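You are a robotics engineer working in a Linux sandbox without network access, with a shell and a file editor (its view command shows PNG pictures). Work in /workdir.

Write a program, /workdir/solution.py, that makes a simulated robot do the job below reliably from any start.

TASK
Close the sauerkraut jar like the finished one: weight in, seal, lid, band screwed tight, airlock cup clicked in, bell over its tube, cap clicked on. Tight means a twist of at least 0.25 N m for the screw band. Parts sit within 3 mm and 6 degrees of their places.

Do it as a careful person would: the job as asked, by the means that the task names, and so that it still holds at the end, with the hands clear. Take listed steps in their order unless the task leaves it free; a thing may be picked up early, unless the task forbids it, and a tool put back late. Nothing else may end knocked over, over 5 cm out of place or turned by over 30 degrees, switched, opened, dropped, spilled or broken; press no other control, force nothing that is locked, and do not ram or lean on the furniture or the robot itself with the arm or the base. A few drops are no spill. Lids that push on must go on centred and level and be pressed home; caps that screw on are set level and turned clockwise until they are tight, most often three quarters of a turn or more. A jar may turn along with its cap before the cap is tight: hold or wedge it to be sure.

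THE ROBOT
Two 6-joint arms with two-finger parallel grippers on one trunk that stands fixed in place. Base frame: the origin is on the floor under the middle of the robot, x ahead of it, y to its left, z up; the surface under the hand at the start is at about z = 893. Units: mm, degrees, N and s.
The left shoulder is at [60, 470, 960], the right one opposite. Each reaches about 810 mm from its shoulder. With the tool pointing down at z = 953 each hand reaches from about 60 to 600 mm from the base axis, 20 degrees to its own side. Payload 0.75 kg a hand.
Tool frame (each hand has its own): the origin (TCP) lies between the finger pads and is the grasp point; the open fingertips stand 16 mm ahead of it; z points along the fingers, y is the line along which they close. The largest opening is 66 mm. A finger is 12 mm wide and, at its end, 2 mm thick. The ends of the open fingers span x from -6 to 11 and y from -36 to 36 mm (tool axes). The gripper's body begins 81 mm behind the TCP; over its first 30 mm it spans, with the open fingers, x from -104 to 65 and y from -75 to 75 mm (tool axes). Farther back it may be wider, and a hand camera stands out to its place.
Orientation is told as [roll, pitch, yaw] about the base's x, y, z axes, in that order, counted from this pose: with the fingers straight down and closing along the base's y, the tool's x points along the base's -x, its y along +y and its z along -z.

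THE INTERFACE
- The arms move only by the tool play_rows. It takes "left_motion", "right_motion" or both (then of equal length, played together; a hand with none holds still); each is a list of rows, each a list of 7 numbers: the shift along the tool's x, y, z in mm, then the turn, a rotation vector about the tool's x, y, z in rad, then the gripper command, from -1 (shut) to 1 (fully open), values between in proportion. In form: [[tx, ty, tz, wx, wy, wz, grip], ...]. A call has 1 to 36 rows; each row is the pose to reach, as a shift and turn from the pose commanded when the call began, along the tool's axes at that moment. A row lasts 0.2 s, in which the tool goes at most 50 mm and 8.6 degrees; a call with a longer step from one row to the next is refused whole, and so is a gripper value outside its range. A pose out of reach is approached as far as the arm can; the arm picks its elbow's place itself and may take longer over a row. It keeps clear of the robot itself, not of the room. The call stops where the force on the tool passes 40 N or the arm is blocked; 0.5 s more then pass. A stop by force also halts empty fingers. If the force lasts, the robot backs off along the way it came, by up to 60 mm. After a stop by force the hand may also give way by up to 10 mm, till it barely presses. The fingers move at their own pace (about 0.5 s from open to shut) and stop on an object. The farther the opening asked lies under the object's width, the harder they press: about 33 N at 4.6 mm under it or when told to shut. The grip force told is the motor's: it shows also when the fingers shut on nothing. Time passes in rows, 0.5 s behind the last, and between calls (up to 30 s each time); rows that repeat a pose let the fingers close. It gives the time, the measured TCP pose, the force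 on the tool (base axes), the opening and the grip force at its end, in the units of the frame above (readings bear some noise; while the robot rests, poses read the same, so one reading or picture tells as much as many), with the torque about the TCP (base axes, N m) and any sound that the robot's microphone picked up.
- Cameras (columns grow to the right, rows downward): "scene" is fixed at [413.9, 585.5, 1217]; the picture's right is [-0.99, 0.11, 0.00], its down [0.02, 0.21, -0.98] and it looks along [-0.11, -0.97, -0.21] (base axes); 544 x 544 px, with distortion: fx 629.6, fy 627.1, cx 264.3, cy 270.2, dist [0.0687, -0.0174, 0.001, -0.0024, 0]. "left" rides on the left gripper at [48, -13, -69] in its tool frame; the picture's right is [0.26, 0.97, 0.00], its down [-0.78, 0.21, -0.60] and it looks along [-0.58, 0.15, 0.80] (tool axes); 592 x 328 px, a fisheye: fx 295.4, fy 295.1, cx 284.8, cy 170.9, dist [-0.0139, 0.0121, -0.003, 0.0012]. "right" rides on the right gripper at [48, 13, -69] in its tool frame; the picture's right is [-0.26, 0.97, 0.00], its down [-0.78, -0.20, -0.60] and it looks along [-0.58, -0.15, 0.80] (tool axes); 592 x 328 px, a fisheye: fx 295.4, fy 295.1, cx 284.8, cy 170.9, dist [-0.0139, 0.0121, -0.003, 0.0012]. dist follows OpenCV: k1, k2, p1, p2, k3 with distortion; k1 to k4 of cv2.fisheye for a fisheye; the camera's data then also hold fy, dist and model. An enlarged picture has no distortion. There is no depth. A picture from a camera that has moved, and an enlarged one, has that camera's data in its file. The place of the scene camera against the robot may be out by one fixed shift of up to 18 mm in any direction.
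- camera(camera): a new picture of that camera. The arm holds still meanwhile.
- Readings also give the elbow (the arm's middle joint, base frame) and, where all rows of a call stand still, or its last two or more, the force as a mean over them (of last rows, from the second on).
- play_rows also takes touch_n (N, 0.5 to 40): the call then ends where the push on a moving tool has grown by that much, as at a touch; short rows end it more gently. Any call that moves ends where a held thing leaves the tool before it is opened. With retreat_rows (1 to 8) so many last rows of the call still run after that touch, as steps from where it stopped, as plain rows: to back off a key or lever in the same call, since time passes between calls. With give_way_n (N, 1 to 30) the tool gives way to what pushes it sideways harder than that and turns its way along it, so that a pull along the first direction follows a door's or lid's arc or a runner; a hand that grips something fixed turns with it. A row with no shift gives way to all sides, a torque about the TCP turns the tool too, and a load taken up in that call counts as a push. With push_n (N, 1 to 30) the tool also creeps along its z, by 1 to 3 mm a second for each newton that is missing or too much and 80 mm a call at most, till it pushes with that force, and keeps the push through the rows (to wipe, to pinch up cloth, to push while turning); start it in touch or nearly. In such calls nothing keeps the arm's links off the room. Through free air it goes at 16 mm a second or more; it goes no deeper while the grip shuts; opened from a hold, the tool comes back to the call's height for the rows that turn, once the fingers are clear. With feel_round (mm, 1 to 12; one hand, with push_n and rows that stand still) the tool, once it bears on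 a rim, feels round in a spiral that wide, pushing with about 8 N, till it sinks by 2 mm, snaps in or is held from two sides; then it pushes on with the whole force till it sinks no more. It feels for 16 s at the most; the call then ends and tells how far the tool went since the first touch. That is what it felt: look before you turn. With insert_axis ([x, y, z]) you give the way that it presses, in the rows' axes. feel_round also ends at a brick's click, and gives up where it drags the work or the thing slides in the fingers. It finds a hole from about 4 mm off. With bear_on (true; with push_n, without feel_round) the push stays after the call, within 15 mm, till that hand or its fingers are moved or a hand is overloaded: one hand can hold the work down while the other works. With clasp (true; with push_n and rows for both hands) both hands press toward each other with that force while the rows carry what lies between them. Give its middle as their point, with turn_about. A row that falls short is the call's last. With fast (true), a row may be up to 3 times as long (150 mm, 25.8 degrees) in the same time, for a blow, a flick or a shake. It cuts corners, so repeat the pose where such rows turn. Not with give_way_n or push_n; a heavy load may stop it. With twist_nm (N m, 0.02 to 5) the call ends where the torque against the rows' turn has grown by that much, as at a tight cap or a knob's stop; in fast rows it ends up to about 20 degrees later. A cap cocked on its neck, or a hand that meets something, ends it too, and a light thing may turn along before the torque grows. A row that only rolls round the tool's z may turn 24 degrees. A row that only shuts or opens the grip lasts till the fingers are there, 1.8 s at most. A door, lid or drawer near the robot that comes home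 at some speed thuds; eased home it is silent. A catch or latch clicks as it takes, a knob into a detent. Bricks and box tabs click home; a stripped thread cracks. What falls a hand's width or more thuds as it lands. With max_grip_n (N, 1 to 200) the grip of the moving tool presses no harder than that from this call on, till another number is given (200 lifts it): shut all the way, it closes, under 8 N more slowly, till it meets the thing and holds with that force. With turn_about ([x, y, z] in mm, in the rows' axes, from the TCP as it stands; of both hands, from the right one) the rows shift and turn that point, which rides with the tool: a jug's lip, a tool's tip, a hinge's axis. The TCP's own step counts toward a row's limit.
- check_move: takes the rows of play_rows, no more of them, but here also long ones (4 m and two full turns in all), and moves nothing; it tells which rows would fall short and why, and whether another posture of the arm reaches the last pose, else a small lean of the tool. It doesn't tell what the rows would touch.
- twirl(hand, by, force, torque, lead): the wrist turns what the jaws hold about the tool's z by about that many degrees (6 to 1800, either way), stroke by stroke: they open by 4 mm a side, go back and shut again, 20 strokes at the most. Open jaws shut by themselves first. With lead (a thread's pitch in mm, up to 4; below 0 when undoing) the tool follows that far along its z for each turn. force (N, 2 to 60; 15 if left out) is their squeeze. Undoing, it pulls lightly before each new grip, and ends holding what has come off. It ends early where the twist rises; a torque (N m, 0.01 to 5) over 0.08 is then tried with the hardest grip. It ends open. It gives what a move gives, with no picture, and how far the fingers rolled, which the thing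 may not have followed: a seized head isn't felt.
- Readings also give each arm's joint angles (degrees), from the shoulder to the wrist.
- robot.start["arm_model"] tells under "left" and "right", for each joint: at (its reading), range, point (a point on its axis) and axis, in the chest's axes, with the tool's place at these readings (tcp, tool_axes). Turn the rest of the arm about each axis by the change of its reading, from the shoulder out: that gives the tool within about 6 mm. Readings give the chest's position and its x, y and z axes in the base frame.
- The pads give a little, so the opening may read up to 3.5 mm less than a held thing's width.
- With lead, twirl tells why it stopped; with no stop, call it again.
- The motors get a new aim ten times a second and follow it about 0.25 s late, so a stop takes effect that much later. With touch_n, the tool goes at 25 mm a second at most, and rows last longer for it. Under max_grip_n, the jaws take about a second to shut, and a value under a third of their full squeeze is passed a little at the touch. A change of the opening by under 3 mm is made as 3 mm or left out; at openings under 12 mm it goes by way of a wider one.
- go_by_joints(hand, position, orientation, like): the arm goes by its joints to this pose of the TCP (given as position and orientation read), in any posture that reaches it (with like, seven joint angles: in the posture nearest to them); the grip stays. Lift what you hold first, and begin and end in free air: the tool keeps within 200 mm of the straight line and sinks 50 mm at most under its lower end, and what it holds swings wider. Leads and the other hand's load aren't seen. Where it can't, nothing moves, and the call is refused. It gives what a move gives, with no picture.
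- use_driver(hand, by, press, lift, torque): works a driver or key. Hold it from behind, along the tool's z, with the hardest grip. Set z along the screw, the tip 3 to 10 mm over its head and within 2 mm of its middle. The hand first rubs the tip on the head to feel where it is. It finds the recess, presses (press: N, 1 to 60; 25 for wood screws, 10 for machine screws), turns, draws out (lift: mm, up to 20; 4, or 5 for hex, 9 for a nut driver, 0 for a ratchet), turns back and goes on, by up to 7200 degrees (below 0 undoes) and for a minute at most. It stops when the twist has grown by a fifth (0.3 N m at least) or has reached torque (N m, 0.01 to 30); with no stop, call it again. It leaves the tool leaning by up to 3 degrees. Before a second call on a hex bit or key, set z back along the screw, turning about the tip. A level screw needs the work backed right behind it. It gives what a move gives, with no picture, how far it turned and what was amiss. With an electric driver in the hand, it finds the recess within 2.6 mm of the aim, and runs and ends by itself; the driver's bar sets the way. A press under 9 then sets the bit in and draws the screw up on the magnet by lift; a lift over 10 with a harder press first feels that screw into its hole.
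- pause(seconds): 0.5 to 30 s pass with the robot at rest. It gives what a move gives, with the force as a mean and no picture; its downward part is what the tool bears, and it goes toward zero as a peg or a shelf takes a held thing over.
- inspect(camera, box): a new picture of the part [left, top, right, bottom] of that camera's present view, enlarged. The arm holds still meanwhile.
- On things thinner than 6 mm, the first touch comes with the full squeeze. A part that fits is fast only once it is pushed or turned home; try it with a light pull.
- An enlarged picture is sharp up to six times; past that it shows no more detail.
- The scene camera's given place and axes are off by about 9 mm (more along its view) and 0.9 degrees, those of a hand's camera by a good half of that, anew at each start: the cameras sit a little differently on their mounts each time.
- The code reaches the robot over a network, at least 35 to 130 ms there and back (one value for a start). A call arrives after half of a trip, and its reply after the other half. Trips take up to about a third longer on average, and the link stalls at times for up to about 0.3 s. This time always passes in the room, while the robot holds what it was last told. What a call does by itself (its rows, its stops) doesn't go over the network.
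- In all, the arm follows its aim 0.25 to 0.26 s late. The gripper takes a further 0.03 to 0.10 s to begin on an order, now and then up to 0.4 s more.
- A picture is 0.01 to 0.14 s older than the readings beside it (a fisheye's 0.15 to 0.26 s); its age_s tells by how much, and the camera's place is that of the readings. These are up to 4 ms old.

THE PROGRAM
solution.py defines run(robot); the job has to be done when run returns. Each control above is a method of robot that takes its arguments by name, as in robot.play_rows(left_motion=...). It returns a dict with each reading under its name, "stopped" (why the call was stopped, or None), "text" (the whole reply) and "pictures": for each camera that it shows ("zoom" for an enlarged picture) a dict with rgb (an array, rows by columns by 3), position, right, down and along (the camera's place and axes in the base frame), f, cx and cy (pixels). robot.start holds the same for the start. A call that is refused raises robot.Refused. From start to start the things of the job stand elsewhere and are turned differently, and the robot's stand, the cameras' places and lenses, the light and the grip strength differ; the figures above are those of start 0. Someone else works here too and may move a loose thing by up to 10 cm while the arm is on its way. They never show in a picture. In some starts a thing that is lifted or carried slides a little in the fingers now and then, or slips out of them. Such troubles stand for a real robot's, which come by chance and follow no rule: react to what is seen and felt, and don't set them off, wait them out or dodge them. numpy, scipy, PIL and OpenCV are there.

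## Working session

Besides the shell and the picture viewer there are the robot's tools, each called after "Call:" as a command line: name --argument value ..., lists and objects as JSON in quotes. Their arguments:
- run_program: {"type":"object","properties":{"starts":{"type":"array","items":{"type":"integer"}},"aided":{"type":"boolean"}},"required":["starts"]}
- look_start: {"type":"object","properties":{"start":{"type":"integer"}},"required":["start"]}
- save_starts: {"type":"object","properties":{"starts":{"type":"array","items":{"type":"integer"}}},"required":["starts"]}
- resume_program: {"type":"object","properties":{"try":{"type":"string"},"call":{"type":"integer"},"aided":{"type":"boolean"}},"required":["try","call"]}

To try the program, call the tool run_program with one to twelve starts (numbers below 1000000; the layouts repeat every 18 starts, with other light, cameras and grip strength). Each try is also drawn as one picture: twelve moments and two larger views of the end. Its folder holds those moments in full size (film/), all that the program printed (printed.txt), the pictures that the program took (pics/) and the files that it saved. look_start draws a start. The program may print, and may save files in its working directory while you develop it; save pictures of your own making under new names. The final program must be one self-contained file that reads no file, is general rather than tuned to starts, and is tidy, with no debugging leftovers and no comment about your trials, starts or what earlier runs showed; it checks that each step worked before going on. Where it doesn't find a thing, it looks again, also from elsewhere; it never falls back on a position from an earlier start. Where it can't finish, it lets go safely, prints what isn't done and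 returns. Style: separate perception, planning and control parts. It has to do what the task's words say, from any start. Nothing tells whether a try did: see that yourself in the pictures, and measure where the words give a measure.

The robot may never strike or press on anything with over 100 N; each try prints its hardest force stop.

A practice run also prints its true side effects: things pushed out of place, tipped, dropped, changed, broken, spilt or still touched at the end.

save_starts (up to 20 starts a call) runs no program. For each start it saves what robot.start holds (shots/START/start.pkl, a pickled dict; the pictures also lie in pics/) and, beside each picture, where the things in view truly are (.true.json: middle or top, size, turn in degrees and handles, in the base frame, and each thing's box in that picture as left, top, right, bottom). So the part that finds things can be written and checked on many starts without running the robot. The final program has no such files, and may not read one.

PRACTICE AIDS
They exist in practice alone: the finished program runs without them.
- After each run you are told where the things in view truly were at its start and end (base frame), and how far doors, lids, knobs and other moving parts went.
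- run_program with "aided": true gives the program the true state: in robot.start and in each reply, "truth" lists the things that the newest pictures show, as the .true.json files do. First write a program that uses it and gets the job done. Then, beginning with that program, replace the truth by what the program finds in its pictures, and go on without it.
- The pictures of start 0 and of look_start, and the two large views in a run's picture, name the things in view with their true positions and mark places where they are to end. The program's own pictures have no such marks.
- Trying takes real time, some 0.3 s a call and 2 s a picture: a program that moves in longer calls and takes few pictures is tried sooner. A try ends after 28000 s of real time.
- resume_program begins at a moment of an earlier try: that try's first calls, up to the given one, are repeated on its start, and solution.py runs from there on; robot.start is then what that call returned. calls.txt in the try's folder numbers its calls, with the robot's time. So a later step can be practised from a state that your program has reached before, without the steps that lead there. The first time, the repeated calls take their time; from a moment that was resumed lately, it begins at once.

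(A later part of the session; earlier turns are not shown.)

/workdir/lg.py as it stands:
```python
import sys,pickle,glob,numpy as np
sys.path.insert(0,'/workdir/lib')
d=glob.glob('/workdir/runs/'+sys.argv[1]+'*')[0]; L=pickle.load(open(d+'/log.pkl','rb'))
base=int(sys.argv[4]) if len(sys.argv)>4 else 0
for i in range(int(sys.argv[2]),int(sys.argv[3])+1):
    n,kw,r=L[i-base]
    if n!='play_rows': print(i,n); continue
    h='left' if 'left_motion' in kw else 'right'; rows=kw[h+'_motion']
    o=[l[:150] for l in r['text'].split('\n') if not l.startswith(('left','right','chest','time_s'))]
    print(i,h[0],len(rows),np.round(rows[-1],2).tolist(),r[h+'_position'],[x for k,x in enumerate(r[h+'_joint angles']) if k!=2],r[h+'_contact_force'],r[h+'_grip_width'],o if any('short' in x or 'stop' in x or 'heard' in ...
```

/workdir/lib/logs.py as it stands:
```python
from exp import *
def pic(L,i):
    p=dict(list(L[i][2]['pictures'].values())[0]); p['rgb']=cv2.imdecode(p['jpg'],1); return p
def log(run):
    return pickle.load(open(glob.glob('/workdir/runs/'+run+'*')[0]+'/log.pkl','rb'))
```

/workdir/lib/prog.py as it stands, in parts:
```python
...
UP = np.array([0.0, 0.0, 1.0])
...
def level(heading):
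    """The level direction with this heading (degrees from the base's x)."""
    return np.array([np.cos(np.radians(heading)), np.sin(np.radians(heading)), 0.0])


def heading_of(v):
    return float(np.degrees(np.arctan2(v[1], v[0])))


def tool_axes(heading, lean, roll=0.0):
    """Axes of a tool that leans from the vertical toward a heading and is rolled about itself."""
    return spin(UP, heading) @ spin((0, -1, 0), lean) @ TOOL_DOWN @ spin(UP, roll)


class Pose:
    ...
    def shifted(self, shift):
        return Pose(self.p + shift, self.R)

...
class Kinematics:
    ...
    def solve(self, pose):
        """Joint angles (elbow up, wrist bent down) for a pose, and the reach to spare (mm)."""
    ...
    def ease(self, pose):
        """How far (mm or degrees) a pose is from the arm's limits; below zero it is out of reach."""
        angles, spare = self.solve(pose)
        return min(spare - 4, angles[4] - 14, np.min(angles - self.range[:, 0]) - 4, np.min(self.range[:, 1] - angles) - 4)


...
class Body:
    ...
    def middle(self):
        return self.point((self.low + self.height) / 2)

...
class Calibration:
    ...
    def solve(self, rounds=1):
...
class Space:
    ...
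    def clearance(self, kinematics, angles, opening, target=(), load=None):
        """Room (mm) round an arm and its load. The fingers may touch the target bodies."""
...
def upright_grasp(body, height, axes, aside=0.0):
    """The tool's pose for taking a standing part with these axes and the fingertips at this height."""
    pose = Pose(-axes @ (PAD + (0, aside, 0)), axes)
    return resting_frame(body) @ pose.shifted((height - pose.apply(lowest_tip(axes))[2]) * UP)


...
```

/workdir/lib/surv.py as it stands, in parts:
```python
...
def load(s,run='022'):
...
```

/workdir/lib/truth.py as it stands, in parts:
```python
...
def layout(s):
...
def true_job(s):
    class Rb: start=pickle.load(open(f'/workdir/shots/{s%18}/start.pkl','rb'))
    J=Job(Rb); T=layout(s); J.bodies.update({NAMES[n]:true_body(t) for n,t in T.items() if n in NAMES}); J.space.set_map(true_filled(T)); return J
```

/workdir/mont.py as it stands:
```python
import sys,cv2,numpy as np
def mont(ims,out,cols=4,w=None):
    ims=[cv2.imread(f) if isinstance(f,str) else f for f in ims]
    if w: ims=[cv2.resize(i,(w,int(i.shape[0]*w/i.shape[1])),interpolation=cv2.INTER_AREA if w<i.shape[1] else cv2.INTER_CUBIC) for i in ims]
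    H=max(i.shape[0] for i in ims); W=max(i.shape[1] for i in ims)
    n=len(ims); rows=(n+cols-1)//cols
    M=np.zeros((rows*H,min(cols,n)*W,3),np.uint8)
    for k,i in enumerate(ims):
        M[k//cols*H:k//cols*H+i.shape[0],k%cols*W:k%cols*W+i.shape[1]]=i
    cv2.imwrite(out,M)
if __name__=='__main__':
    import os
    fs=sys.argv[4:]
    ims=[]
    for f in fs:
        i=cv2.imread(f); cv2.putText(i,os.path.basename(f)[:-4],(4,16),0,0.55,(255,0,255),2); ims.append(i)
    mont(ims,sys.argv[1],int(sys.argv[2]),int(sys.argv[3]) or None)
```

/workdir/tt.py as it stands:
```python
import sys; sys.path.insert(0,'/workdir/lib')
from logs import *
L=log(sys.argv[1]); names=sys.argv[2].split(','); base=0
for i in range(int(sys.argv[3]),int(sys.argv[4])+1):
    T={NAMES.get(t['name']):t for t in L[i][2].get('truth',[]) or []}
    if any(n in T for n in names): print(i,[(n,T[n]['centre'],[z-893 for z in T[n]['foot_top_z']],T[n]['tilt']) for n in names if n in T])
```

```bash
cd /workdir; python3 dg.py 038; grep -h "lowered\|seat\|presence" runs/038_*/out.txt | tr -s ' ' | cut -c1-90 | awk '{printf "%s%s", $0, (NR%2?" || ":"\n")}'
```

```text
===== 038_start3
[249] screwing 18.49 left [0. 0. 0.] 90.0 0.0
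[291] staging cup 12.31 [] left 25.22 [403.92 228.57 920.04]
[416] load cap [-0.18 0.23 -2.98] turned 0.7 sup 0.65 0.64 158 w 39.4
[457] UNDONE []
[457] TIME 697.5 443.7 wall 840.8 cpu 69.94 table 892.02
weight [-1 0] z [90 116] tilt 0 | seal [0 0] z [118 127] tilt 0 | lid [-1 0] z [122 144] tilt 0 | band [0 0] z [113 132] tilt 0 | cup [-1 0] z [130 195] tilt 0 | bell [1 1] z [153 184] tilt 0 | cap [-1 0] z [185 197] tilt 0
===== 038_start8
[141] EVENT play_rows [] stopped in row 7 (left hand): the held thing left the tool; 
[143] PRINT seal on: the seal slipped out of the fingers
[284] screwing 33.83 left [-55.85 7.78 -0.21] 90.0 14.0
[341] staging cup 15.96 36.34 left 25.22 [471.54 206.5 918.24]
[454] seat bell [-9.33 14.94 -2.83] 11.24 0.33 0.33 141
[456] aim jar [-7.86 10.86 -7.95] tilt 2.28 sup 0.09 0.15 238 [0.07 0.08 0.67]
[457] aim jar [-13.64 14.33 -0.77] tilt 1.99 sup 0.81 0.46 157 [0.08 0.11 0.44]
[457] PRINT bell over the tube: the jar has been moved
[460] seat bell [2.33 3.26 3.09] 5.42 1.0 0.84 173
[463] aim cap [-0.56 0.02 -0.92] tilt 0.09 sup 0.0 0.0 162 [5.31 1.97 3.]
[464] aim cap [2.86 25.2 15.18] tilt 0.06 sup 0.03 0.04 86 [13.55 1.58 5.07]
[465] PRINT cap clicked on: the cap is not where it was
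[528] UNDONE []
[528] TIME 814.0 526.2 wall 910.79 cpu 85.04 table 891.69
weight [0 -2] z [90 116] tilt 0 | seal [-1 0] z [118 127] tilt 0 | lid [-1 0] z [122 144] tilt 0 | band [0 0] z [113 132] tilt 0 | cup [-1 0] z [130 195] tilt 0 | bell [-1 2] z [153 184] tilt 0 | cap [-1 0] z [185 197] tilt 0
===== 038_start9
[250] screwing 35.59 left [-53.53 10.33 0.08] 90.0 14.0
[321] grip 2.61 33.3 9.8
[370] grip 2.18 20.4 9.8
[394] aim cap [1.06 -0.27 1.06] tilt 0.09 sup 0.01 0.01 168 [4.8 3.38 3.47]
[395] aim cap [12.1 -26.15 6.95] tilt 0.32 sup 0.14 0.15 86 [11.66 2.46 5.21]
[396] PRINT cap clicked on: the cap is not where it was
[417] grip 2.33 39.0 13.8
[460] UNDONE []
[460] TIME 709.6 625.1 wall 842.83 cpu 75.07 table 892.3
weight [1 0] z [90 116] tilt 0 | seal [-1 0] z [118 127] tilt 0 | lid [0 0] z [122 144] tilt 0 | band [0 0] z [113 132] tilt 0 | cup [0 0] z [130 195] tilt 0 | bell [0 -1] z [153 184] tilt 0 | cap [0 0] z [185 197] tilt 0
===== 038_start10
[256] seat band [2.65 -2.12 5.72] 0.28 0.85 0.89 211
[256] screwing 31.95 left [-42.46 19.74 0.01] 90.0 14.0
[326] load cup [0.1 -0.22 1.68] turned 7.23 sup 0.88 0.78 121 w 32.5
[340] PRINT cup clicked in: the cup did not go straight down
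[344] load cup [-0.29 0.02 0.14] turned 1.28 sup 0.44 0.5 120 w 32.5
[353] load cup [0.08 -0. 0.01] turned 0.16 sup 0.39 0.45 116 w 32.5
[358] load cup [-3.41 0.1 -0.24] turned 3.27 sup 0.41 0.46 118 w 32.5
[359] PRINT cup clicked in: the cup did not go straight down
[363] load cup [-1.12 -0.15 -0.34] turned 1.42 sup 0.44 0.5 118 w 32.5
[380] load cup [0.01 0. -0.01] turned 0.1 sup 0.44 0.48 115 w 32.5
[496] UNDONE []
[496] TIME 749.3 465.2 wall 893.69 cpu 69.92 table 893.11
weight [0 -2] z [90 116] tilt 0 | seal [0 0] z [118 127] tilt 0 | lid [-1 0] z [122 144] tilt 0 | band [0 0] z [113 132] tilt 0 | cup [-1 0] z [130 195] tilt 0 | bell [-2 1] z [153 184] tilt 0 | cap [-1 0] z [185 197] tilt 0
[117] lowered weight 94.0 [-1.26 0.18 -0.42] 0.61 || [121] seat weight [-0.3 0.17 -3.29] 0.36 0.84 0.81 166
[157] lowered seal 124.0 [0.22 1.31 0.56] 0.38 || [162] seat seal [-0.75 1.01 5.55] 0.7 0.92 0.92 244
[183] seat seal [-0.29 0.07 -0.74] 0.24 0.98 0.96 229 || [215] lowered lid 123.5 [ 0.29 -0.17 0.83] 0.2
[220] seat lid [ 0.13 -0.01 0.13] 0.16 0.99 0.97 164 || [251] lowered band 119.63 [ 2.31 -2.12 0.28] 0.63
[256] seat band [ 2.65 -2.12 5.72] 0.28 0.85 0.89 211 || [339] lowered cup 131.13 [ 1.17 -2.36 8.67] 2.55
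[358] lowered cup 131.13 [-0.52 -2.59 7.83] 0.83 || [380] lowered cup 131.13 [-0.67 -0.12 0.63] 0.39
[385] seat cup [-0.8 -0.3 2.07] 0.6 0.88 0.75 118 || [442] lowered bell 175.8 [-0.57 0.3 -0.08] 0.27
[446] seat bell [-0.06 -0.05 -1.09] 0.34 1.0 0.97 134 || [472] lowered cap 186.8 [-0.8 -0.26 -0.35] 0.93
[477] seat cap [ 0.11 0.32 -0.04] 0.83 0.96 0.77 163 || [117] lowered weight 93.5 [-1.08 -0.73 -0.27] 0.1
[121] seat weight [-0.86 -0.53 -2.85] 0.16 0.71 0.79 163 || [150] lowered seal 124.0 [ 0.19 -0.37 -1.21] 0.2
[155] seat seal [-0.03 0.11 4.89] 0.24 1.0 0.98 248 || [172] seat seal [-0.14 -0.34 -0.4 ] 0.14 1.0 0.98 232
[205] lowered lid 123.5 [-0.89 -0.54 0.04] 0.23 || [210] seat lid [-0.4 -0.52 0.62] 0.08 0.8 0.88 165
[244] lowered band 119.62 [-1.35 -1.83 0.56] 1.42 || [249] seat band [-0.09 -0.19 4.76] 0.18 0.86 0.89 229
[346] lowered cup 131.12 [ 1.13 -1.21 0.61] 1.23 || [351] seat cup [0.24 0.09 2.06] 0.4 0.79 0.68 125
[400] lowered bell 175.3 [ 0.63 0.22 -0.1 ] 0.49 || [404] seat bell [ 0.9 1.08 -0.3 ] 0.23 0.99 0.99 137
[430] lowered cap 186.8 [ 0.18 -0.41 0.77] 0.88 || [435] seat cap [-0.13 0.1 1.11] 0.71 1.0 0.76 163
[119] lowered weight 101.5 [-0.4 -0.13 -0.3 ] 0.29 || [123] seat weight [-0.29 -0.48 -1.13] 0.12 0.83 0.85 156
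[185] lowered seal 124.0 [ 0.08 -0.75 0.31] 0.26 || [190] seat seal [-0.08 -0.48 6.54] 0.39 0.99 0.98 224
[207] seat seal [0.4 1.73 0.4 ] 3.29 1.0 0.95 236 || [242] lowered lid 123.4 [-0.98 -0.65 1.02] 0.42
[247] seat lid [-0.55 -0.69 1.25] 0.81 0.95 0.94 166 || [279] lowered band 119.75 [-0.54 0.85 -0.53] 0.67
[284] seat band [0.94 1.63 4.85] 0.08 0.88 0.91 232 || [399] lowered cup 131.25 [-0.32 0.78 1.16] 2.07
[404] seat cup [0.57 0.26 1.55] 0.33 0.85 0.57 139 || [450] lowered bell 175.3 [-0.32 1.42 -3.22] 0.63
[454] seat bell [-9.33 14.94 -2.83] 11.24 0.33 0.33 141 || [460] seat bell [2.33 3.26 3.09] 5.42 1.0 0.84 173
[465] presence cap 0.09 || [506] lowered cap 186.8 [ 0.13 -0.68 1.42] 1.83
[511] seat cap [-0.11 0.04 1.55] 0.73 0.99 0.76 156 || [122] lowered weight 101.0 [-0.92 0.04 -0.51] 0.05
[126] seat weight [-0.1 0.01 -2.04] 0.07 0.75 0.81 172 || [157] lowered seal 124.0 [-0.89 0.3 0.61] 0.14
[162] seat seal [-0.24 -0.08 4.13] 0.43 1.0 0.99 213 || [183] seat seal [ 0.34 0.96 -1.67] 0.23 1.0 0.97 236
[212] lowered lid 123.5 [-0.11 0.13 -1.16] 0.06 || [217] seat lid [ 0.02 0.11 -0.44] 0.17 0.93 0.92 166
[245] lowered band 120.0 [-0.72 -0.86 0.84] 0.29 || [250] seat band [-1.15 -1.08 3.93] 0.09 0.87 0.89 238
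[334] lowered cup 131.0 [-0.17 0.09 0.74] 1.04 || [339] seat cup [ 0.1 -0.02 1.87] 0.24 0.71 0.76 105
[387] lowered bell 173.8 [-0.52 0.13 0.42] 0.39 || [391] seat bell [-0.06 -0.11 -0.69] 0.29 0.94 0.91 122
[396] presence cap 0.12 || [434] lowered cap 186.8 [-1.42 0.78 0.23] 1.93
[439] seat cap [-0.17 0.01 1.27] 0.87 0.99 0.75 160 || 
```

```bash
cd /workdir; sed -n '/^\[12[4-9]\]\|^\[1[3-6][0-9]\]/p' runs/038_start8/out.txt | tr -s ' ' | cut -c1-150; python3 tt.py 038_start8 seal 135 160 | tail -8; sed -n '/^\[4[3-6][0-9]\]/p' runs/038_start8/out.txt | tr -s ' ' | cut -c1-150; ls runs/038_start8/ov | grep '^4[45]\|^460'; cd runs/038_start8/ov; python3 /workdir/mont.py /workdir/v/a.png 4 380 450_* 454_* 456_* 457_* 459_* 460_*
```

```text
[126] aim seal [ 0.76 -0.17 -1.37] tilt 0.15 sup 0.91 0.93 232 [0.16 0.16 0.13]
[128] aim seal [ 0.65 -1.13 1.05] tilt 0.32 sup 0.85 0.9 209 [0.12 0.13 0.09]
[138] grip 0.43 7.5 22.0
[140] load seal [ 0.11 0.53 -0.6 ] turned 3.34 sup 0.75 0.82 126 w 7.5
[141] EVENT play_rows [] stopped in row 7 (left hand): the held thing left the tool; the commanded pose is now the measured one
[143] PRINT seal on: the seal slipped out of the fingers
[150] examine right seal [412.5 -62.5 899.51] [414.72 -60.43 893.82] [-0.02 0.01 1. ] 1.0 0.98 170
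[150] grasp seal 7.5 left 30.0
[154] aim seal [-0.03 -0.18 -0.21] tilt 0.22 sup 0.96 0.97 232 [0.19 0.11 0.15]
[156] aim seal [ 0.18 0.03 -0.49] tilt 0.17 sup 0.96 0.97 241 [0.13 0.08 0.1 ]
[169] grip 0.7 8.8 20.4
153 [('seal', [419.0, -57.0, 898.0], [0.0, 9.0], 0)]
154 [('seal', [419.0, -57.0, 898.0], [0.0, 9.0], 0)]
155 [('seal', [419.0, -57.0, 898.0], [0.0, 9.0], 0)]
156 [('seal', [419.0, -57.0, 898.0], [0.0, 9.0], 0)]
157 [('seal', [419.0, -57.0, 898.0], [0.0, 9.0], 0)]
158 [('seal', [419.0, -57.0, 898.0], [0.0, 9.0], 0)]
159 [('seal', [419.0, -57.0, 898.0], [0.0, 9.0], 0)]
160 [('seal', [419.0, -57.0, 898.0], [0.0, 9.0], 0)]
[430] aim bell [-0.08 -0.19 -0.49] tilt 0.46 sup 0.97 0.98 177 [0.12 0.12 0.15]
[434] grip 0.58 19.9 9.8
[436] load bell [-0.61 0.02 -0.62] turned 0.26 sup 0.99 0.99 111 w 19.9
[438] aim jar [-0.34 -0.17 -0.17] tilt 0.07 sup 0.96 0.57 111 [0.11 0.09 0.21]
[440] load bell [-0.1 -0. -0. ] turned 0.46 sup 0.97 0.95 112 w 19.9
[442] aim jar [-0.03 0.34 -0.31] tilt 0.07 sup 0.96 0.52 156 [0.08 0.06 0.14]
[444] lined up bell [ 0.18 -0.07 0.16] [0.0] 6
[445] load bell [ 0.02 0.01 -0. ] turned 0.11 sup 0.98 0.95 112 w 19.9
[450] load bell [ 0.02 -0.03 0. ] turned 0.07 sup 0.52 0.62 113 w 19.9
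[450] lowered bell 175.3 [-0.32 1.42 -3.22] 0.63
[454] seat bell [-9.33 14.94 -2.83] 11.24 0.33 0.33 141
[456] aim jar [-7.86 10.86 -7.95] tilt 2.28 sup 0.09 0.15 238 [0.07 0.08 0.67]
[457] aim jar [-13.64 14.33 -0.77] tilt 1.99 sup 0.81 0.46 157 [0.08 0.11 0.44]
[457] PRINT bell over the tube: the jar has been moved
[459] aim jar [-1.44 1.81 -0.15] tilt 0.21 sup 0.88 0.57 231 [0.04 0.03 0.18]
[460] seat bell [2.33 3.26 3.09] 5.42 1.0 0.84 173
[460] CHECKPOINT 7 460
[460] TIME 707.3 526.2 wall 797.96 cpu 80.51 table 892.21
[460] ERR jar [-2.16 -4.27 -0.49] [0. 0. 1.] tilt 0
[460] TRUE bell [0. 3.] z [153. 184.] tilt 0 yaw -73.0
[460] grasp cap 12.99 left 42.0
[463] aim cap [-0.56 0.02 -0.92] tilt 0.09 sup 0.0 0.0 162 [5.31 1.97 3. ]
[464] aim cap [ 2.86 25.2 15.18] tilt 0.06 sup 0.03 0.04 86 [13.55 1.58 5.07]
[465] presence cap 0.09
[465] PRINT cap clicked on: the cap is not where it was
440_held.jpg
442_jar.jpg
445_held.jpg
450_held.jpg
454_askew_bell.jpg
454_bell.jpg
456_jar.jpg
457_jar.jpg
459_jar.jpg
460_askew_bell.jpg
460_bell.jpg
```

View /workdir/v/a.png

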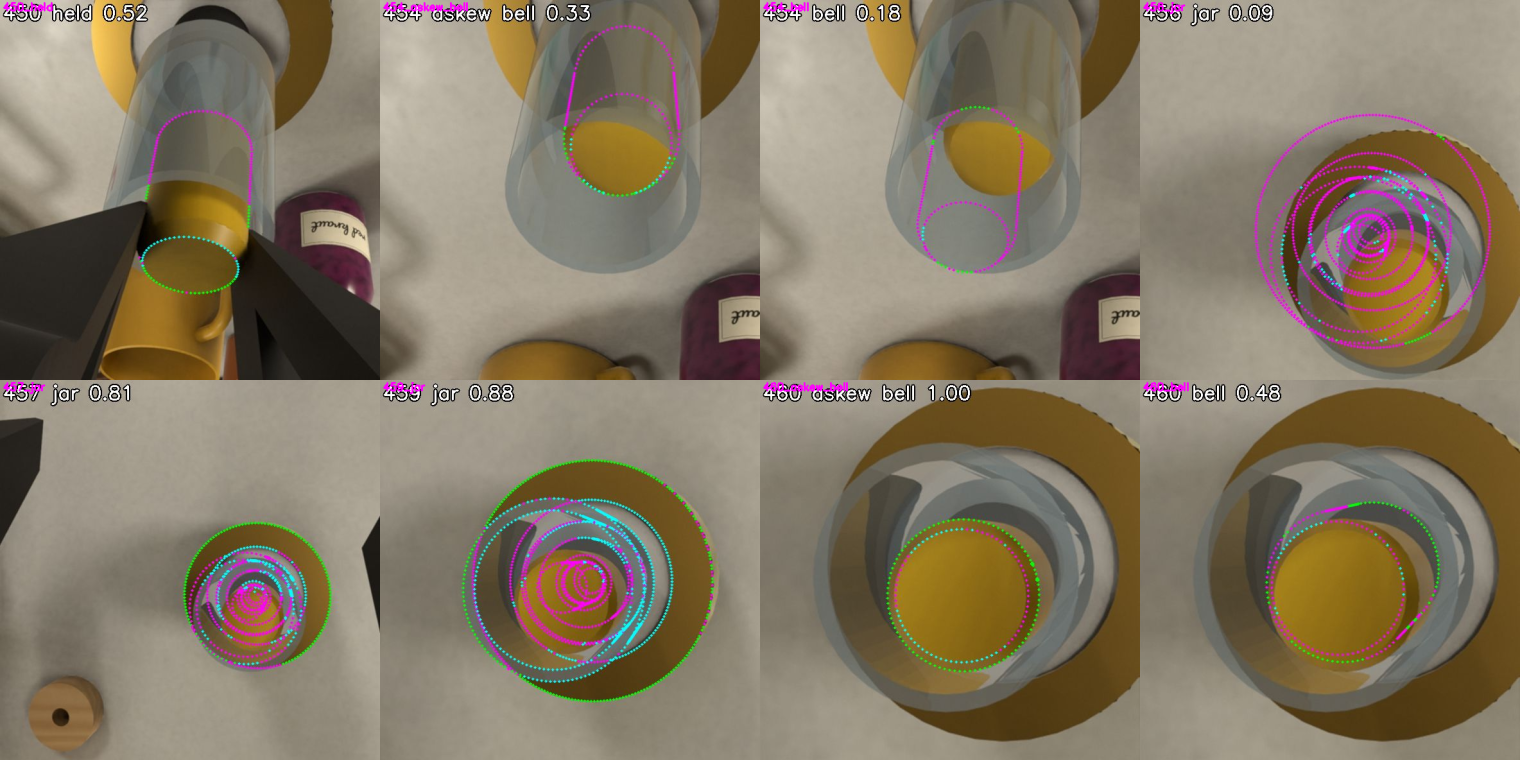

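```bash
cd /workdir; cat tt.py; python3 tt.py 038_start8 jar,bell 440 462; python3 lg.py 038_start8 443 454 | cut -c1-220
```

```text
import sys; sys.path.insert(0,'/workdir/lib')
from logs import *
L=log(sys.argv[1]); names=sys.argv[2].split(','); base=0
for i in range(int(sys.argv[3]),int(sys.argv[4])+1):
    T={NAMES.get(t['name']):t for t in L[i][2].get('truth',[]) or []}
    if any(n in T for n in names): print(i,[(n,T[n]['centre'],[z-893 for z in T[n]['foot_top_z']],T[n]['tilt']) for n in names if n in T])
440 [('jar', [401.0, 106.0, 955.0], [0.0, 125.0], 0), ('bell', [400.0, 106.0, 1121.0], [213.0, 244.0], 0)]
441 [('jar', [401.0, 106.0, 955.0], [0.0, 125.0], 0), ('bell', [400.0, 106.0, 1110.0], [202.0, 233.0], 0)]
442 [('jar', [401.0, 106.0, 955.0], [0.0, 125.0], 0), ('bell', [400.0, 106.0, 1110.0], [202.0, 233.0], 0)]
443 [('jar', [401.0, 106.0, 955.0], [0.0, 125.0], 0), ('bell', [400.0, 106.0, 1107.0], [198.0, 229.0], 0)]
444 [('jar', [401.0, 106.0, 955.0], [0.0, 125.0], 0), ('bell', [401.0, 107.0, 1107.0], [198.0, 229.0], 0)]
445 [('jar', [401.0, 106.0, 955.0], [0.0, 125.0], 0), ('bell', [401.0, 107.0, 1107.0], [198.0, 229.0], 0)]
446 [('jar', [401.0, 106.0, 955.0], [0.0, 125.0], 0), ('bell', [401.0, 106.0, 1085.0], [176.0, 207.0], 0)]
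447 [('jar', [401.0, 106.0, 955.0], [0.0, 125.0], 0), ('bell', [401.0, 107.0, 1084.0], [176.0, 207.0], 0)]
448 [('jar', [401.0, 106.0, 955.0], [0.0, 125.0], 0), ('bell', [400.0, 107.0, 1084.0], [175.0, 207.0], 0)]
449 [('jar', [401.0, 106.0, 955.0], [0.0, 125.0], 0), ('bell', [400.0, 108.0, 1080.0], [172.0, 203.0], 1)]
450 [('jar', [401.0, 106.0, 955.0], [0.0, 125.0], 0), ('bell', [400.0, 108.0, 1080.0], [172.0, 203.0], 1)]
451 [('jar', [400.0, 106.0, 956.0], [0.0, 125.0], 0), ('bell', [400.0, 108.0, 1061.0], [153.0, 184.0], 0)]
452 [('jar', [386.0, 122.0, 955.0], [0.0, 125.0], 0), ('bell', [386.0, 125.0, 1061.0], [152.0, 184.0], 0)]
453 [('jar', [386.0, 122.0, 955.0], [0.0, 125.0], 0), ('bell', [386.0, 125.0, 1061.0], [153.0, 184.0], 0)]
454 [('jar', [386.0, 122.0, 955.0], [0.0, 125.0], 0), ('bell', [386.0, 125.0, 1061.0], [153.0, 184.0], 0)]
455 [('jar', [386.0, 122.0, 955.0], [0.0, 125.0], 0), ('bell', [386.0, 125.0, 1061.0], [153.0, 184.0], 0)]
456 [('jar', [386.0, 122.0, 955.0], [0.0, 125.0], 0), ('bell', [386.0, 125.0, 1061.0], [153.0, 184.0], 0)]
457 [('jar', [386.0, 122.0, 955.0], [0.0, 125.0], 0), ('bell', [386.0, 125.0, 1061.0], [153.0, 184.0], 0)]
458 [('jar', [386.0, 122.0, 955.0], [0.0, 125.0], 0), ('bell', [386.0, 125.0, 1061.0], [153.0, 184.0], 0)]
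459 [('jar', [386.0, 122.0, 955.0], [0.0, 125.0], 0), ('bell', [386.0, 125.0, 1061.0], [153.0, 184.0], 0)]
460 [('jar', [386.0, 122.0, 955.0], [0.0, 125.0], 0), ('bell', [386.0, 125.0, 1061.0], [153.0, 184.0], 0)]
461 [('jar', [386.0, 122.0, 955.0], [0.0, 125.0], 0), ('bell', [386.0, 125.0, 1061.0], [153.0, 184.0], 0)]
462 [('jar', [386.0, 122.0, 955.0], [0.0, 125.0], 0), ('bell', [386.0, 125.0, 1061.0], [153.0, 184.0], 0)]
443 l 4 [1.84, 0.79, 3.36, 0.0, -0.0, -0.0, -1.0] [399.7, 108.1, 1128.2] [47.0, 13.1, 62.9, -0.6, 80.6, 1.6] [1.3, -2.7, -1.7] 19.9 
444 l 4 [0.02, -0.22, 1.68, -0.0, 0.0, 0.0, -1.0] [400.3, 108.7, 1128.3] [47.0, 13.0, 62.9, -0.8, 80.6, 1.6] [0.4, 0.4, -0.2] 19.9 
445 inspect
446 l 11 [9.08, 0.19, 19.57, 0.0, 0.0, -0.0, -1.0] [401.1, 108.5, 1106.3] [46.8, 12.2, 68.5, -0.3, 75.9, 1.4] [6.0, -5.7, 4.2] 19.9 
447 l 4 [0.72, -0.02, 2.45, 0.0, 0.01, -0.0, -1.0] [400.6, 109.1, 1105.9] [46.8, 12.2, 68.5, -0.4, 76.2, 1.5] [-3.2, 2.5, -3.4] 19.9 
448 l 4 [-0.04, 0.05, -0.2, -0.0, 0.0, -0.0, -1.0] [400.3, 109.4, 1105.7] [46.8, 12.2, 68.5, -0.4, 76.3, 2.0] [-1.2, 1.3, -1.6] 19.9 
449 l 4 [0.02, -0.01, -0.01, -0.0, -0.0, 0.0, -1.0] [400.3, 109.9, 1102.0] [46.9, 12.2, 69.1, -0.6, 76.0, 1.7] [-2.2, 3.7, -4.6] 19.9 
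450 inspect
451 l 2 [0.0, 0.0, 0.0, 0.0, 0.0, 0.0, -0.15] [399.9, 109.4, 1102.4] [46.9, 12.2, 69.1, -0.4, 75.9, 1.7] [4.2, -4.0, 3.5] 24.4 
452 l 9 [9.95, 0.73, -45.98, -0.0, 0.0, 0.0, -0.15] [381.3, 129.0, 1141.0] [47.0, 8.2, 66.9, -0.7, 82.3, 1.7] [-1.7, 3.5, -4.9] 27.9 
453 l 2 [0.0, 0.0, 0.0, 0.0, 0.0, 0.0, 1.0] [380.5, 129.0, 1141.2] [47.0, 8.2, 66.8, -0.6, 82.5, 1.7] [-1.9, 2.2, -3.2] 65.9 
454 inspect
```

```bash
cd /workdir; sed -n '/^\[2[3-5][0-9]\]\|^\[3[1-8][0-9]\]/p' runs/038_start10/out.txt | tr -s ' ' | cut -c1-130; python3 tt.py 038_start10 jar,band 244 254;  python3 tt.py 038_start10 jar,cup 330 360 | awk 'NR%2'
```

```text
[234] grip 0.65 61.6 22.8
[236] load band [-0.21 0.13 -0.22] turned 0.2 sup 0.79 0.86 217 w 61.6
[238] aim jar [-0.18 -0.45 -0.48] tilt 0.77 sup 0.66 0.78 167 [0.12 0.06 0.2 ]
[240] load band [-0.01 0. -0. ] turned 0.02 sup 0.79 0.88 221 w 61.6
[242] aim jar [ 0.02 -0.09 0.03] tilt 0.54 sup 0.7 0.73 148 [0.1 0.1 0.26]
[245] lined up band [-0.23 0.3 -0.54] [0.0] 4
[246] load band [-0. 0.01 0. ] turned 0.01 sup 0.79 0.88 221 w 61.6
[251] load band [-0.22 -0.07 -0.16] turned 0.31 sup 0.72 0.75 218 w 61.3
[251] lowered band 119.63 [ 2.31 -2.12 0.28] 0.63
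[256] seat band [ 2.65 -2.12 5.72] 0.28 0.85 0.89 211
[256] screwing 31.95 left [-42.46 19.74 0.01] 90.0 14.0
[258] aim jar [ 2.49 -2.52 -0.49] tilt 0.47 sup 0.6 0.36 190 [0.18 0.09 0.17]
[311] aim cup [-1.04 0.19 0.03] tilt 0.45 sup 0.93 0.79 175 [0.03 0.05 0.13]
[320] grip 0.67 32.8 9.5
[322] load cup [-0.3 -1.05 0.36] turned 0.78 sup 0.81 0.72 132 w 32.8
[324] aim jar [ 0.57 0.9 -0.44] tilt 0.57 sup 0.8 0.76 76 [0.28 0.39 0.35]
[326] load cup [ 0.1 -0.22 1.68] turned 7.23 sup 0.88 0.78 121 w 32.5
[328] aim jar [-0.49 -0.48 0.9 ] tilt 1.2 sup 1.0 0.98 37 [0.38 1.48 0.53]
[333] lined up cup [-0.31 0.34 -0.21] [0.0] 5
[334] load cup [0.03 0.04 0.06] turned 0.26 sup 0.88 0.71 120 w 32.5
[339] load cup [-0.54 0.07 0.12] turned 1.73 sup 0.51 0.51 120 w 32.5
[339] lowered cup 131.13 [ 1.17 -2.36 8.67] 2.55
[340] PRINT cup clicked in: the cup did not go straight down
[342] aim jar [ 0.41 0.14 -0.16] tilt 0.27 sup 0.8 0.81 74 [0.42 0.57 0.67]
[344] load cup [-0.29 0.02 0.14] turned 1.28 sup 0.44 0.5 120 w 32.5
[346] aim jar [-0.75 -0.35 0.01] tilt 0.79 sup 0.93 0.95 37 [0.55 1.91 0.84]
[352] lined up cup [-0.5 -1.12 1.66] [0.0] 6
[353] load cup [ 0.08 -0. 0.01] turned 0.16 sup 0.39 0.45 116 w 32.5
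[358] load cup [-3.41 0.1 -0.24] turned 3.27 sup 0.41 0.46 118 w 32.5
[358] lowered cup 131.13 [-0.52 -2.59 7.83] 0.83
[359] PRINT cup clicked in: the cup did not go straight down
[361] aim jar [ 0.94 -0.51 -0.49] tilt 0.48 sup 0.83 0.81 80 [0.35 0.46 0.57]
[363] load cup [-1.12 -0.15 -0.34] turned 1.42 sup 0.44 0.5 118 w 32.5
[365] aim jar [-0.36 0. -0.75] tilt 0.64 sup 0.89 0.92 33 [0.61 2.23 0.99]
[368] lined up cup [-0.12 -0.14 -1.48] [0.0] 7
[369] load cup [-1.07 -0.15 -0.3 ] turned 1.46 sup 0.46 0.49 119 w 32.5
[375] lined up cup [-0.52 -0.16 -0.56] [0.0] 7
[376] load cup [-0.07 0. 0.02] turned 0.26 sup 0.46 0.48 115 w 32.5
[380] load cup [ 0.01 0. -0.01] turned 0.1 sup 0.44 0.48 115 w 32.5
[380] lowered cup 131.13 [-0.67 -0.12 0.63] 0.39
[385] seat cup [-0.8 -0.3 2.07] 0.6 0.88 0.75 118
[385] pressing left 15.0
[387] aim jar [ 1.18 -0.43 0.78] tilt 0.21 sup 0.98 0.51 191 [0.06 0.06 0.12]
[389] aim jar [-0.13 -0.22 0.13] tilt 0.12 sup 0.94 0.53 238 [0.05 0.05 0.09]
244 [('jar', [378.0, 35.0, 955.0], [0.0, 125.0], 0), ('band', [379.0, 35.0, 1051.0], [148.0, 168.0], 0)]
245 [('jar', [378.0, 35.0, 955.0], [0.0, 125.0], 0), ('band', [379.0, 35.0, 1051.0], [148.0, 168.0], 1)]
246 [('jar', [378.0, 35.0, 955.0], [0.0, 125.0], 0), ('band', [378.0, 35.0, 1051.0], [148.0, 168.0], 1)]
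247 [('jar', [381.0, 33.0, 956.0], [0.0, 125.0], 0), ('band', [382.0, 33.0, 1022.0], [119.0, 139.0], 0)]
248 [('jar', [381.0, 33.0, 956.0], [0.0, 125.0], 0), ('band', [382.0, 33.0, 1022.0], [119.0, 139.0], 0)]
249 [('jar', [381.0, 33.0, 955.0], [0.0, 125.0], 0), ('band', [381.0, 33.0, 1023.0], [120.0, 140.0], 1)]
250 [('jar', [381.0, 33.0, 955.0], [0.0, 125.0], 0), ('band', [381.0, 33.0, 1023.0], [120.0, 140.0], 1)]
251 [('jar', [381.0, 33.0, 955.0], [0.0, 125.0], 0), ('band', [381.0, 33.0, 1023.0], [120.0, 140.0], 1)]
252 [('jar', [381.0, 33.0, 955.0], [0.0, 125.0], 0), ('band', [381.0, 33.0, 1022.0], [119.0, 139.0], 1)]
253 [('jar', [381.0, 33.0, 955.0], [0.0, 125.0], 0), ('band', [381.0, 33.0, 1022.0], [119.0, 138.0], 0)]
254 [('jar', [381.0, 33.0, 955.0], [0.0, 125.0], 0), ('band', [381.0, 33.0, 1022.0], [119.0, 138.0], 0)]
330 [('jar', [336.0, 55.0, 955.0], [0.0, 125.0], 0), ('cup', [338.0, 53.0, 1075.0], [150.0, 215.0], 0)]
332 [('jar', [336.0, 55.0, 955.0], [0.0, 125.0], 0), ('cup', [337.0, 53.0, 1074.0], [149.0, 214.0], 1)]
334 [('jar', [336.0, 55.0, 955.0], [0.0, 125.0], 0), ('cup', [337.0, 53.0, 1075.0], [149.0, 214.0], 0)]
336 [('jar', [336.0, 55.0, 955.0], [0.0, 125.0], 0), ('cup', [338.0, 52.0, 1070.0], [144.0, 210.0], 1)]
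338 [('jar', [336.0, 55.0, 955.0], [0.0, 125.0], 0), ('cup', [338.0, 53.0, 1070.0], [143.0, 210.0], 2)]
340 [('jar', [336.0, 55.0, 955.0], [0.0, 125.0], 0), ('cup', [337.0, 54.0, 1086.0], [160.0, 226.0], 1)]
342 [('jar', [336.0, 55.0, 955.0], [0.0, 125.0], 0), ('cup', [301.0, 91.0, 1090.0], [159.0, 235.0], 29)]
344 [('jar', [336.0, 55.0, 955.0], [0.0, 125.0], 0), ('cup', [339.0, 56.0, 1094.0], [169.0, 234.0], 1)]
346 [('jar', [336.0, 55.0, 955.0], [0.0, 125.0], 0), ('cup', [334.0, 53.0, 1082.0], [156.0, 222.0], 1)]
348 [('jar', [336.0, 55.0, 955.0], [0.0, 125.0], 0), ('cup', [336.0, 53.0, 1079.0], [153.0, 218.0], 1)]
350 [('jar', [336.0, 55.0, 955.0], [0.0, 125.0], 0), ('cup', [335.0, 53.0, 1078.0], [152.0, 218.0], 1)]
352 [('jar', [336.0, 55.0, 955.0], [0.0, 125.0], 0), ('cup', [336.0, 52.0, 1080.0], [154.0, 220.0], 1)]
354 [('jar', [336.0, 55.0, 956.0], [0.0, 125.0], 0), ('cup', [336.0, 51.0, 1070.0], [144.0, 210.0], 1)]
356 [('jar', [336.0, 55.0, 955.0], [0.0, 125.0], 0), ('cup', [336.0, 51.0, 1070.0], [144.0, 210.0], 1)]
358 [('jar', [336.0, 55.0, 955.0], [0.0, 125.0], 0), ('cup', [336.0, 51.0, 1070.0], [144.0, 210.0], 1)]
360 [('jar', [336.0, 55.0, 955.0], [0.0, 125.0], 0), ('cup', [299.0, 92.0, 1094.0], [163.0, 240.0], 29)]
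```

```bash
cd /workdir; cat > t.py <<'EOT'
import sys,time; sys.path.insert(0,'lib')
from truth import *
for s in (6,):
    J=true_job(s); sp=J.space; b=J.bodies['band']
    print({n:np.round(x.middle()[:2]) for n,x in J.bodies.items()})
    for arm in J.arms:
        k=arm.kinematics; out=heading_of(b.base-k.shoulder); print(arm.hand,k.shoulder,np.linalg.norm((b.base-k.shoulder)[:2]),out)
        for lean in range(48,73,3):
            o=[]
            for h,back in ((9,0),(14,0),(14,6),(15,12)):
                ax=tool_axes(out,lean); p=upright_grasp(b,h,ax).shifted(-back*level(out))
                o.append('%5.1f/%5.1f/%5.1f'%(k.ease(p),k.ease(p.shifted(20*UP)),sp.clearance(k,k.solve(p)[0],66 if back<10 else 0,('band',))))
            print(lean,*o,sep='   ')
import pickle
for s in range(18):
    st=pickle.load(open(f'shots/{s}/start.pkl','rb')); T=layout(s); print(s,np.round(st['chest position']),T['airlock stand']['centre'],T['airlock stand']['yaw'],end=' | ')
EOT
python3 t.py
```

```text
{'jar': array([457., -93.]), 'weight': array([366., -14.]), 'seal': array([ 487., -275.]), 'lid': array([ 349., -204.]), 'bell': array([ 384., -320.]), 'band': array([671.,  -5.]), 'cup': array([439.,  18.]), 'cap': array([ 503., -178.]), 'finished jar': array([ 620., -130.]), 'stand': array([532.,  10.])}
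left [ 60.  470.1 960. ] 773.9773963107708 -37.86784172478479
48   -23.6/-26.8/ 20.5   -24.3/-27.7/ 22.5   -18.4/-21.8/ 22.6   -12.6/-16.1/ 22.9
51   -15.2/-18.2/ 16.7   -15.9/-19.1/ 21.5    -9.9/-13.1/ 22.3    -4.2/ -7.4/ 22.9
54    -7.2/-10.0/ 12.5    -7.9/-10.8/ 17.4    -1.9/ -4.9/ 17.9     3.9/  0.8/ 18.9
57     0.2/ -2.4/  7.7    -0.4/ -3.1/ 12.7     4.1/  2.9/ 12.7     7.0/  7.7/ 13.7
60     3.5/  4.2/  2.4     3.7/  4.1/  7.4     6.5/  7.4/  7.4     6.4/  9.2/  8.4
63     3.7/  6.5/ -2.8     4.4/  6.7/  2.2     2.2/  4.9/  2.2     0.4/  3.0/  3.2
66    -2.3/  0.2/ -8.0    -1.7/  0.9/ -3.0    -3.7/ -1.1/ -3.0    -5.3/ -2.8/ -2.0
69    -8.0/ -5.6/-13.1    -7.4/ -5.0/ -8.1    -9.2/ -6.8/ -8.1   -10.7/ -8.3/ -7.1
72   -13.3/-11.0/-18.3   -12.8/-10.4/-13.2   -13.6/-12.1/-13.4   -12.1/-13.6/-12.2
right [  60.  -469.9  960. ] 767.7584320605017 37.26691834088035
48   -17.4/-20.7/-27.4   -18.2/-21.6/-27.7   -12.3/-15.7/-27.8    -6.5/-10.0/-27.9
51    -9.0/-12.1/-28.3    -9.7/-12.9/-28.2    -3.8/ -7.0/-28.1     2.0/ -1.3/-28.2
54    -1.1/ -3.9/-28.2    -1.7/ -4.7/-28.2     4.2/  1.2/-27.3     7.3/  7.0/-28.1
57     4.0/  3.8/-28.3     4.2/  3.0/-28.3     7.1/  7.8/-28.3     9.4/ 10.4/-28.3
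60     6.3/  7.3/-27.6     6.5/  7.5/-27.6     6.2/  9.0/-28.0     4.4/  7.2/-28.2
63     1.5/  4.1/-28.2     2.1/  4.8/-28.2     0.2/  2.8/-28.1    -1.4/  1.2/-28.1
66    -4.3/ -1.8/-28.3    -3.7/ -1.2/-28.3    -5.5/ -3.0/-28.3    -7.0/ -4.5/-28.3
69    -9.8/ -7.5/-28.0    -9.2/ -6.8/-28.0   -10.9/ -8.5/-28.3   -12.3/ -9.9/-28.3
72   -13.0/-12.8/-28.3   -13.5/-12.2/-28.3   -11.9/-13.7/-28.0   -10.6/-12.9/-27.9
0 [  0.  -0. 960.] [532.0, 10.0, 903.0] 180.0 | 1 [  0.  -0. 960.] [532.0, 110.0, 903.0] -180.0 | 2 [  0.  -0. 960.] [440.0, 242.0, 903.0] -135.0 | 3 [  0.   0. 960.] [532.0, 210.0, 903.0] -180.0 | 4 [  0.  -0. 960.] [532.0, 210.0, 903.0] -180.0 | 5 [  0.   0. 960.] [532.0, 110.0, 903.0] -180.0 | 6 [  0.   0. 960.] [532.0, 10.0, 903.0] -180.0 | 7 [ -0.   0. 960.] [532.0, 210.0, 903.0] 180.0 | 8 [  0.   0. 960.] [532.0, 210.0, 903.0] -180.0 | 9 [ -0.  -0. 960.] [532.0, 210.0, 903.0] -180.0 | 10 [ -0.   0. 960.] [532.0, 110.0, 903.0] -180.0 | 11 [  0.   0. 960.] [532.0, 210.0, 903.0] -180.0 | 12 [  0.  -0. 960.] [532.0, 110.0, 903.0] -180.0 | 13 [ -0.   0. 960.] [532.0, 210.0, 903.0] -180.0 | 14 [ -0.   0. 960.] [532.0, 210.0, 903.0] 180.0 | 15 [  0.  -0. 960.] [532.0, 10.0, 903.0] -180.0 | 16 [  0.  -0. 960.] [532.0, 110.0, 903.0] 180.0 | 17 [  0.   0. 960.] [532.0, 110.0, 903.0] 180.0 | 
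```

Call:
save_starts --starts '[24,42,60,20,38,35]'

```text
shots/24: start.pkl, pics/000_scene.true.json, pics/000_right.true.json, pics/000_left.true.json
shots/42: start.pkl, pics/000_scene.true.json, pics/000_right.true.json, pics/000_left.true.json
shots/60: start.pkl, pics/000_scene.true.json, pics/000_right.true.json, pics/000_left.true.json
shots/20: start.pkl, pics/000_scene.true.json, pics/000_right.true.json, pics/000_left.true.json
shots/38: start.pkl, pics/000_scene.true.json, pics/000_right.true.json, pics/000_left.true.json
shots/35: start.pkl, pics/000_scene.true.json, pics/000_right.true.json, pics/000_left.true.json
```

```bash
cd /workdir; python3 - <<'EOT'
import json,glob
for s in (6,24,42,60,2,20,38,17,35):
    T={}
    for f in glob.glob(f'shots/{s}/pics/*.true.json'):
        for t in json.load(open(f))['things']: T[t['name']]=t
    print(s,[(n.split()[-1],[int(v) for v in T[n]['centre'][:2]]) for n in ('sauerkraut jar','screw band','airlock lid','airlock bell','airlock stand') if n in T])
EOT
```

```text
6 [('jar', [457, -93]), ('band', [671, -5]), ('lid', [349, -204]), ('bell', [384, -320]), ('stand', [532, 10])]
24 [('jar', [457, -93]), ('band', [671, -5]), ('lid', [349, -204]), ('bell', [384, -320])]
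42 [('jar', [457, -93]), ('band', [671, -5]), ('lid', [349, -204]), ('bell', [384, -320]), ('stand', [532, 10])]
60 [('jar', [457, -93]), ('band', [671, -5]), ('lid', [349, -204]), ('bell', [384, -320])]
2 [('jar', [474, 123]), ('band', [370, 182]), ('lid', [629, -13]), ('bell', [347, 107]), ('stand', [440, 242])]
20 [('jar', [474, 123]), ('band', [370, 182]), ('lid', [629, -13]), ('bell', [347, 107]), ('stand', [440, 242])]
38 [('jar', [474, 123]), ('band', [370, 182]), ('lid', [629, -13]), ('bell', [347, 107]), ('stand', [440, 242])]
17 [('jar', [427, 35]), ('band', [671, 75]), ('lid', [359, -136]), ('bell', [439, -238]), ('stand', [532, 110])]
35 [('jar', [427, 35]), ('band', [671, 75]), ('lid', [359, -136]), ('bell', [439, -238]), ('stand', [532, 110])]
```

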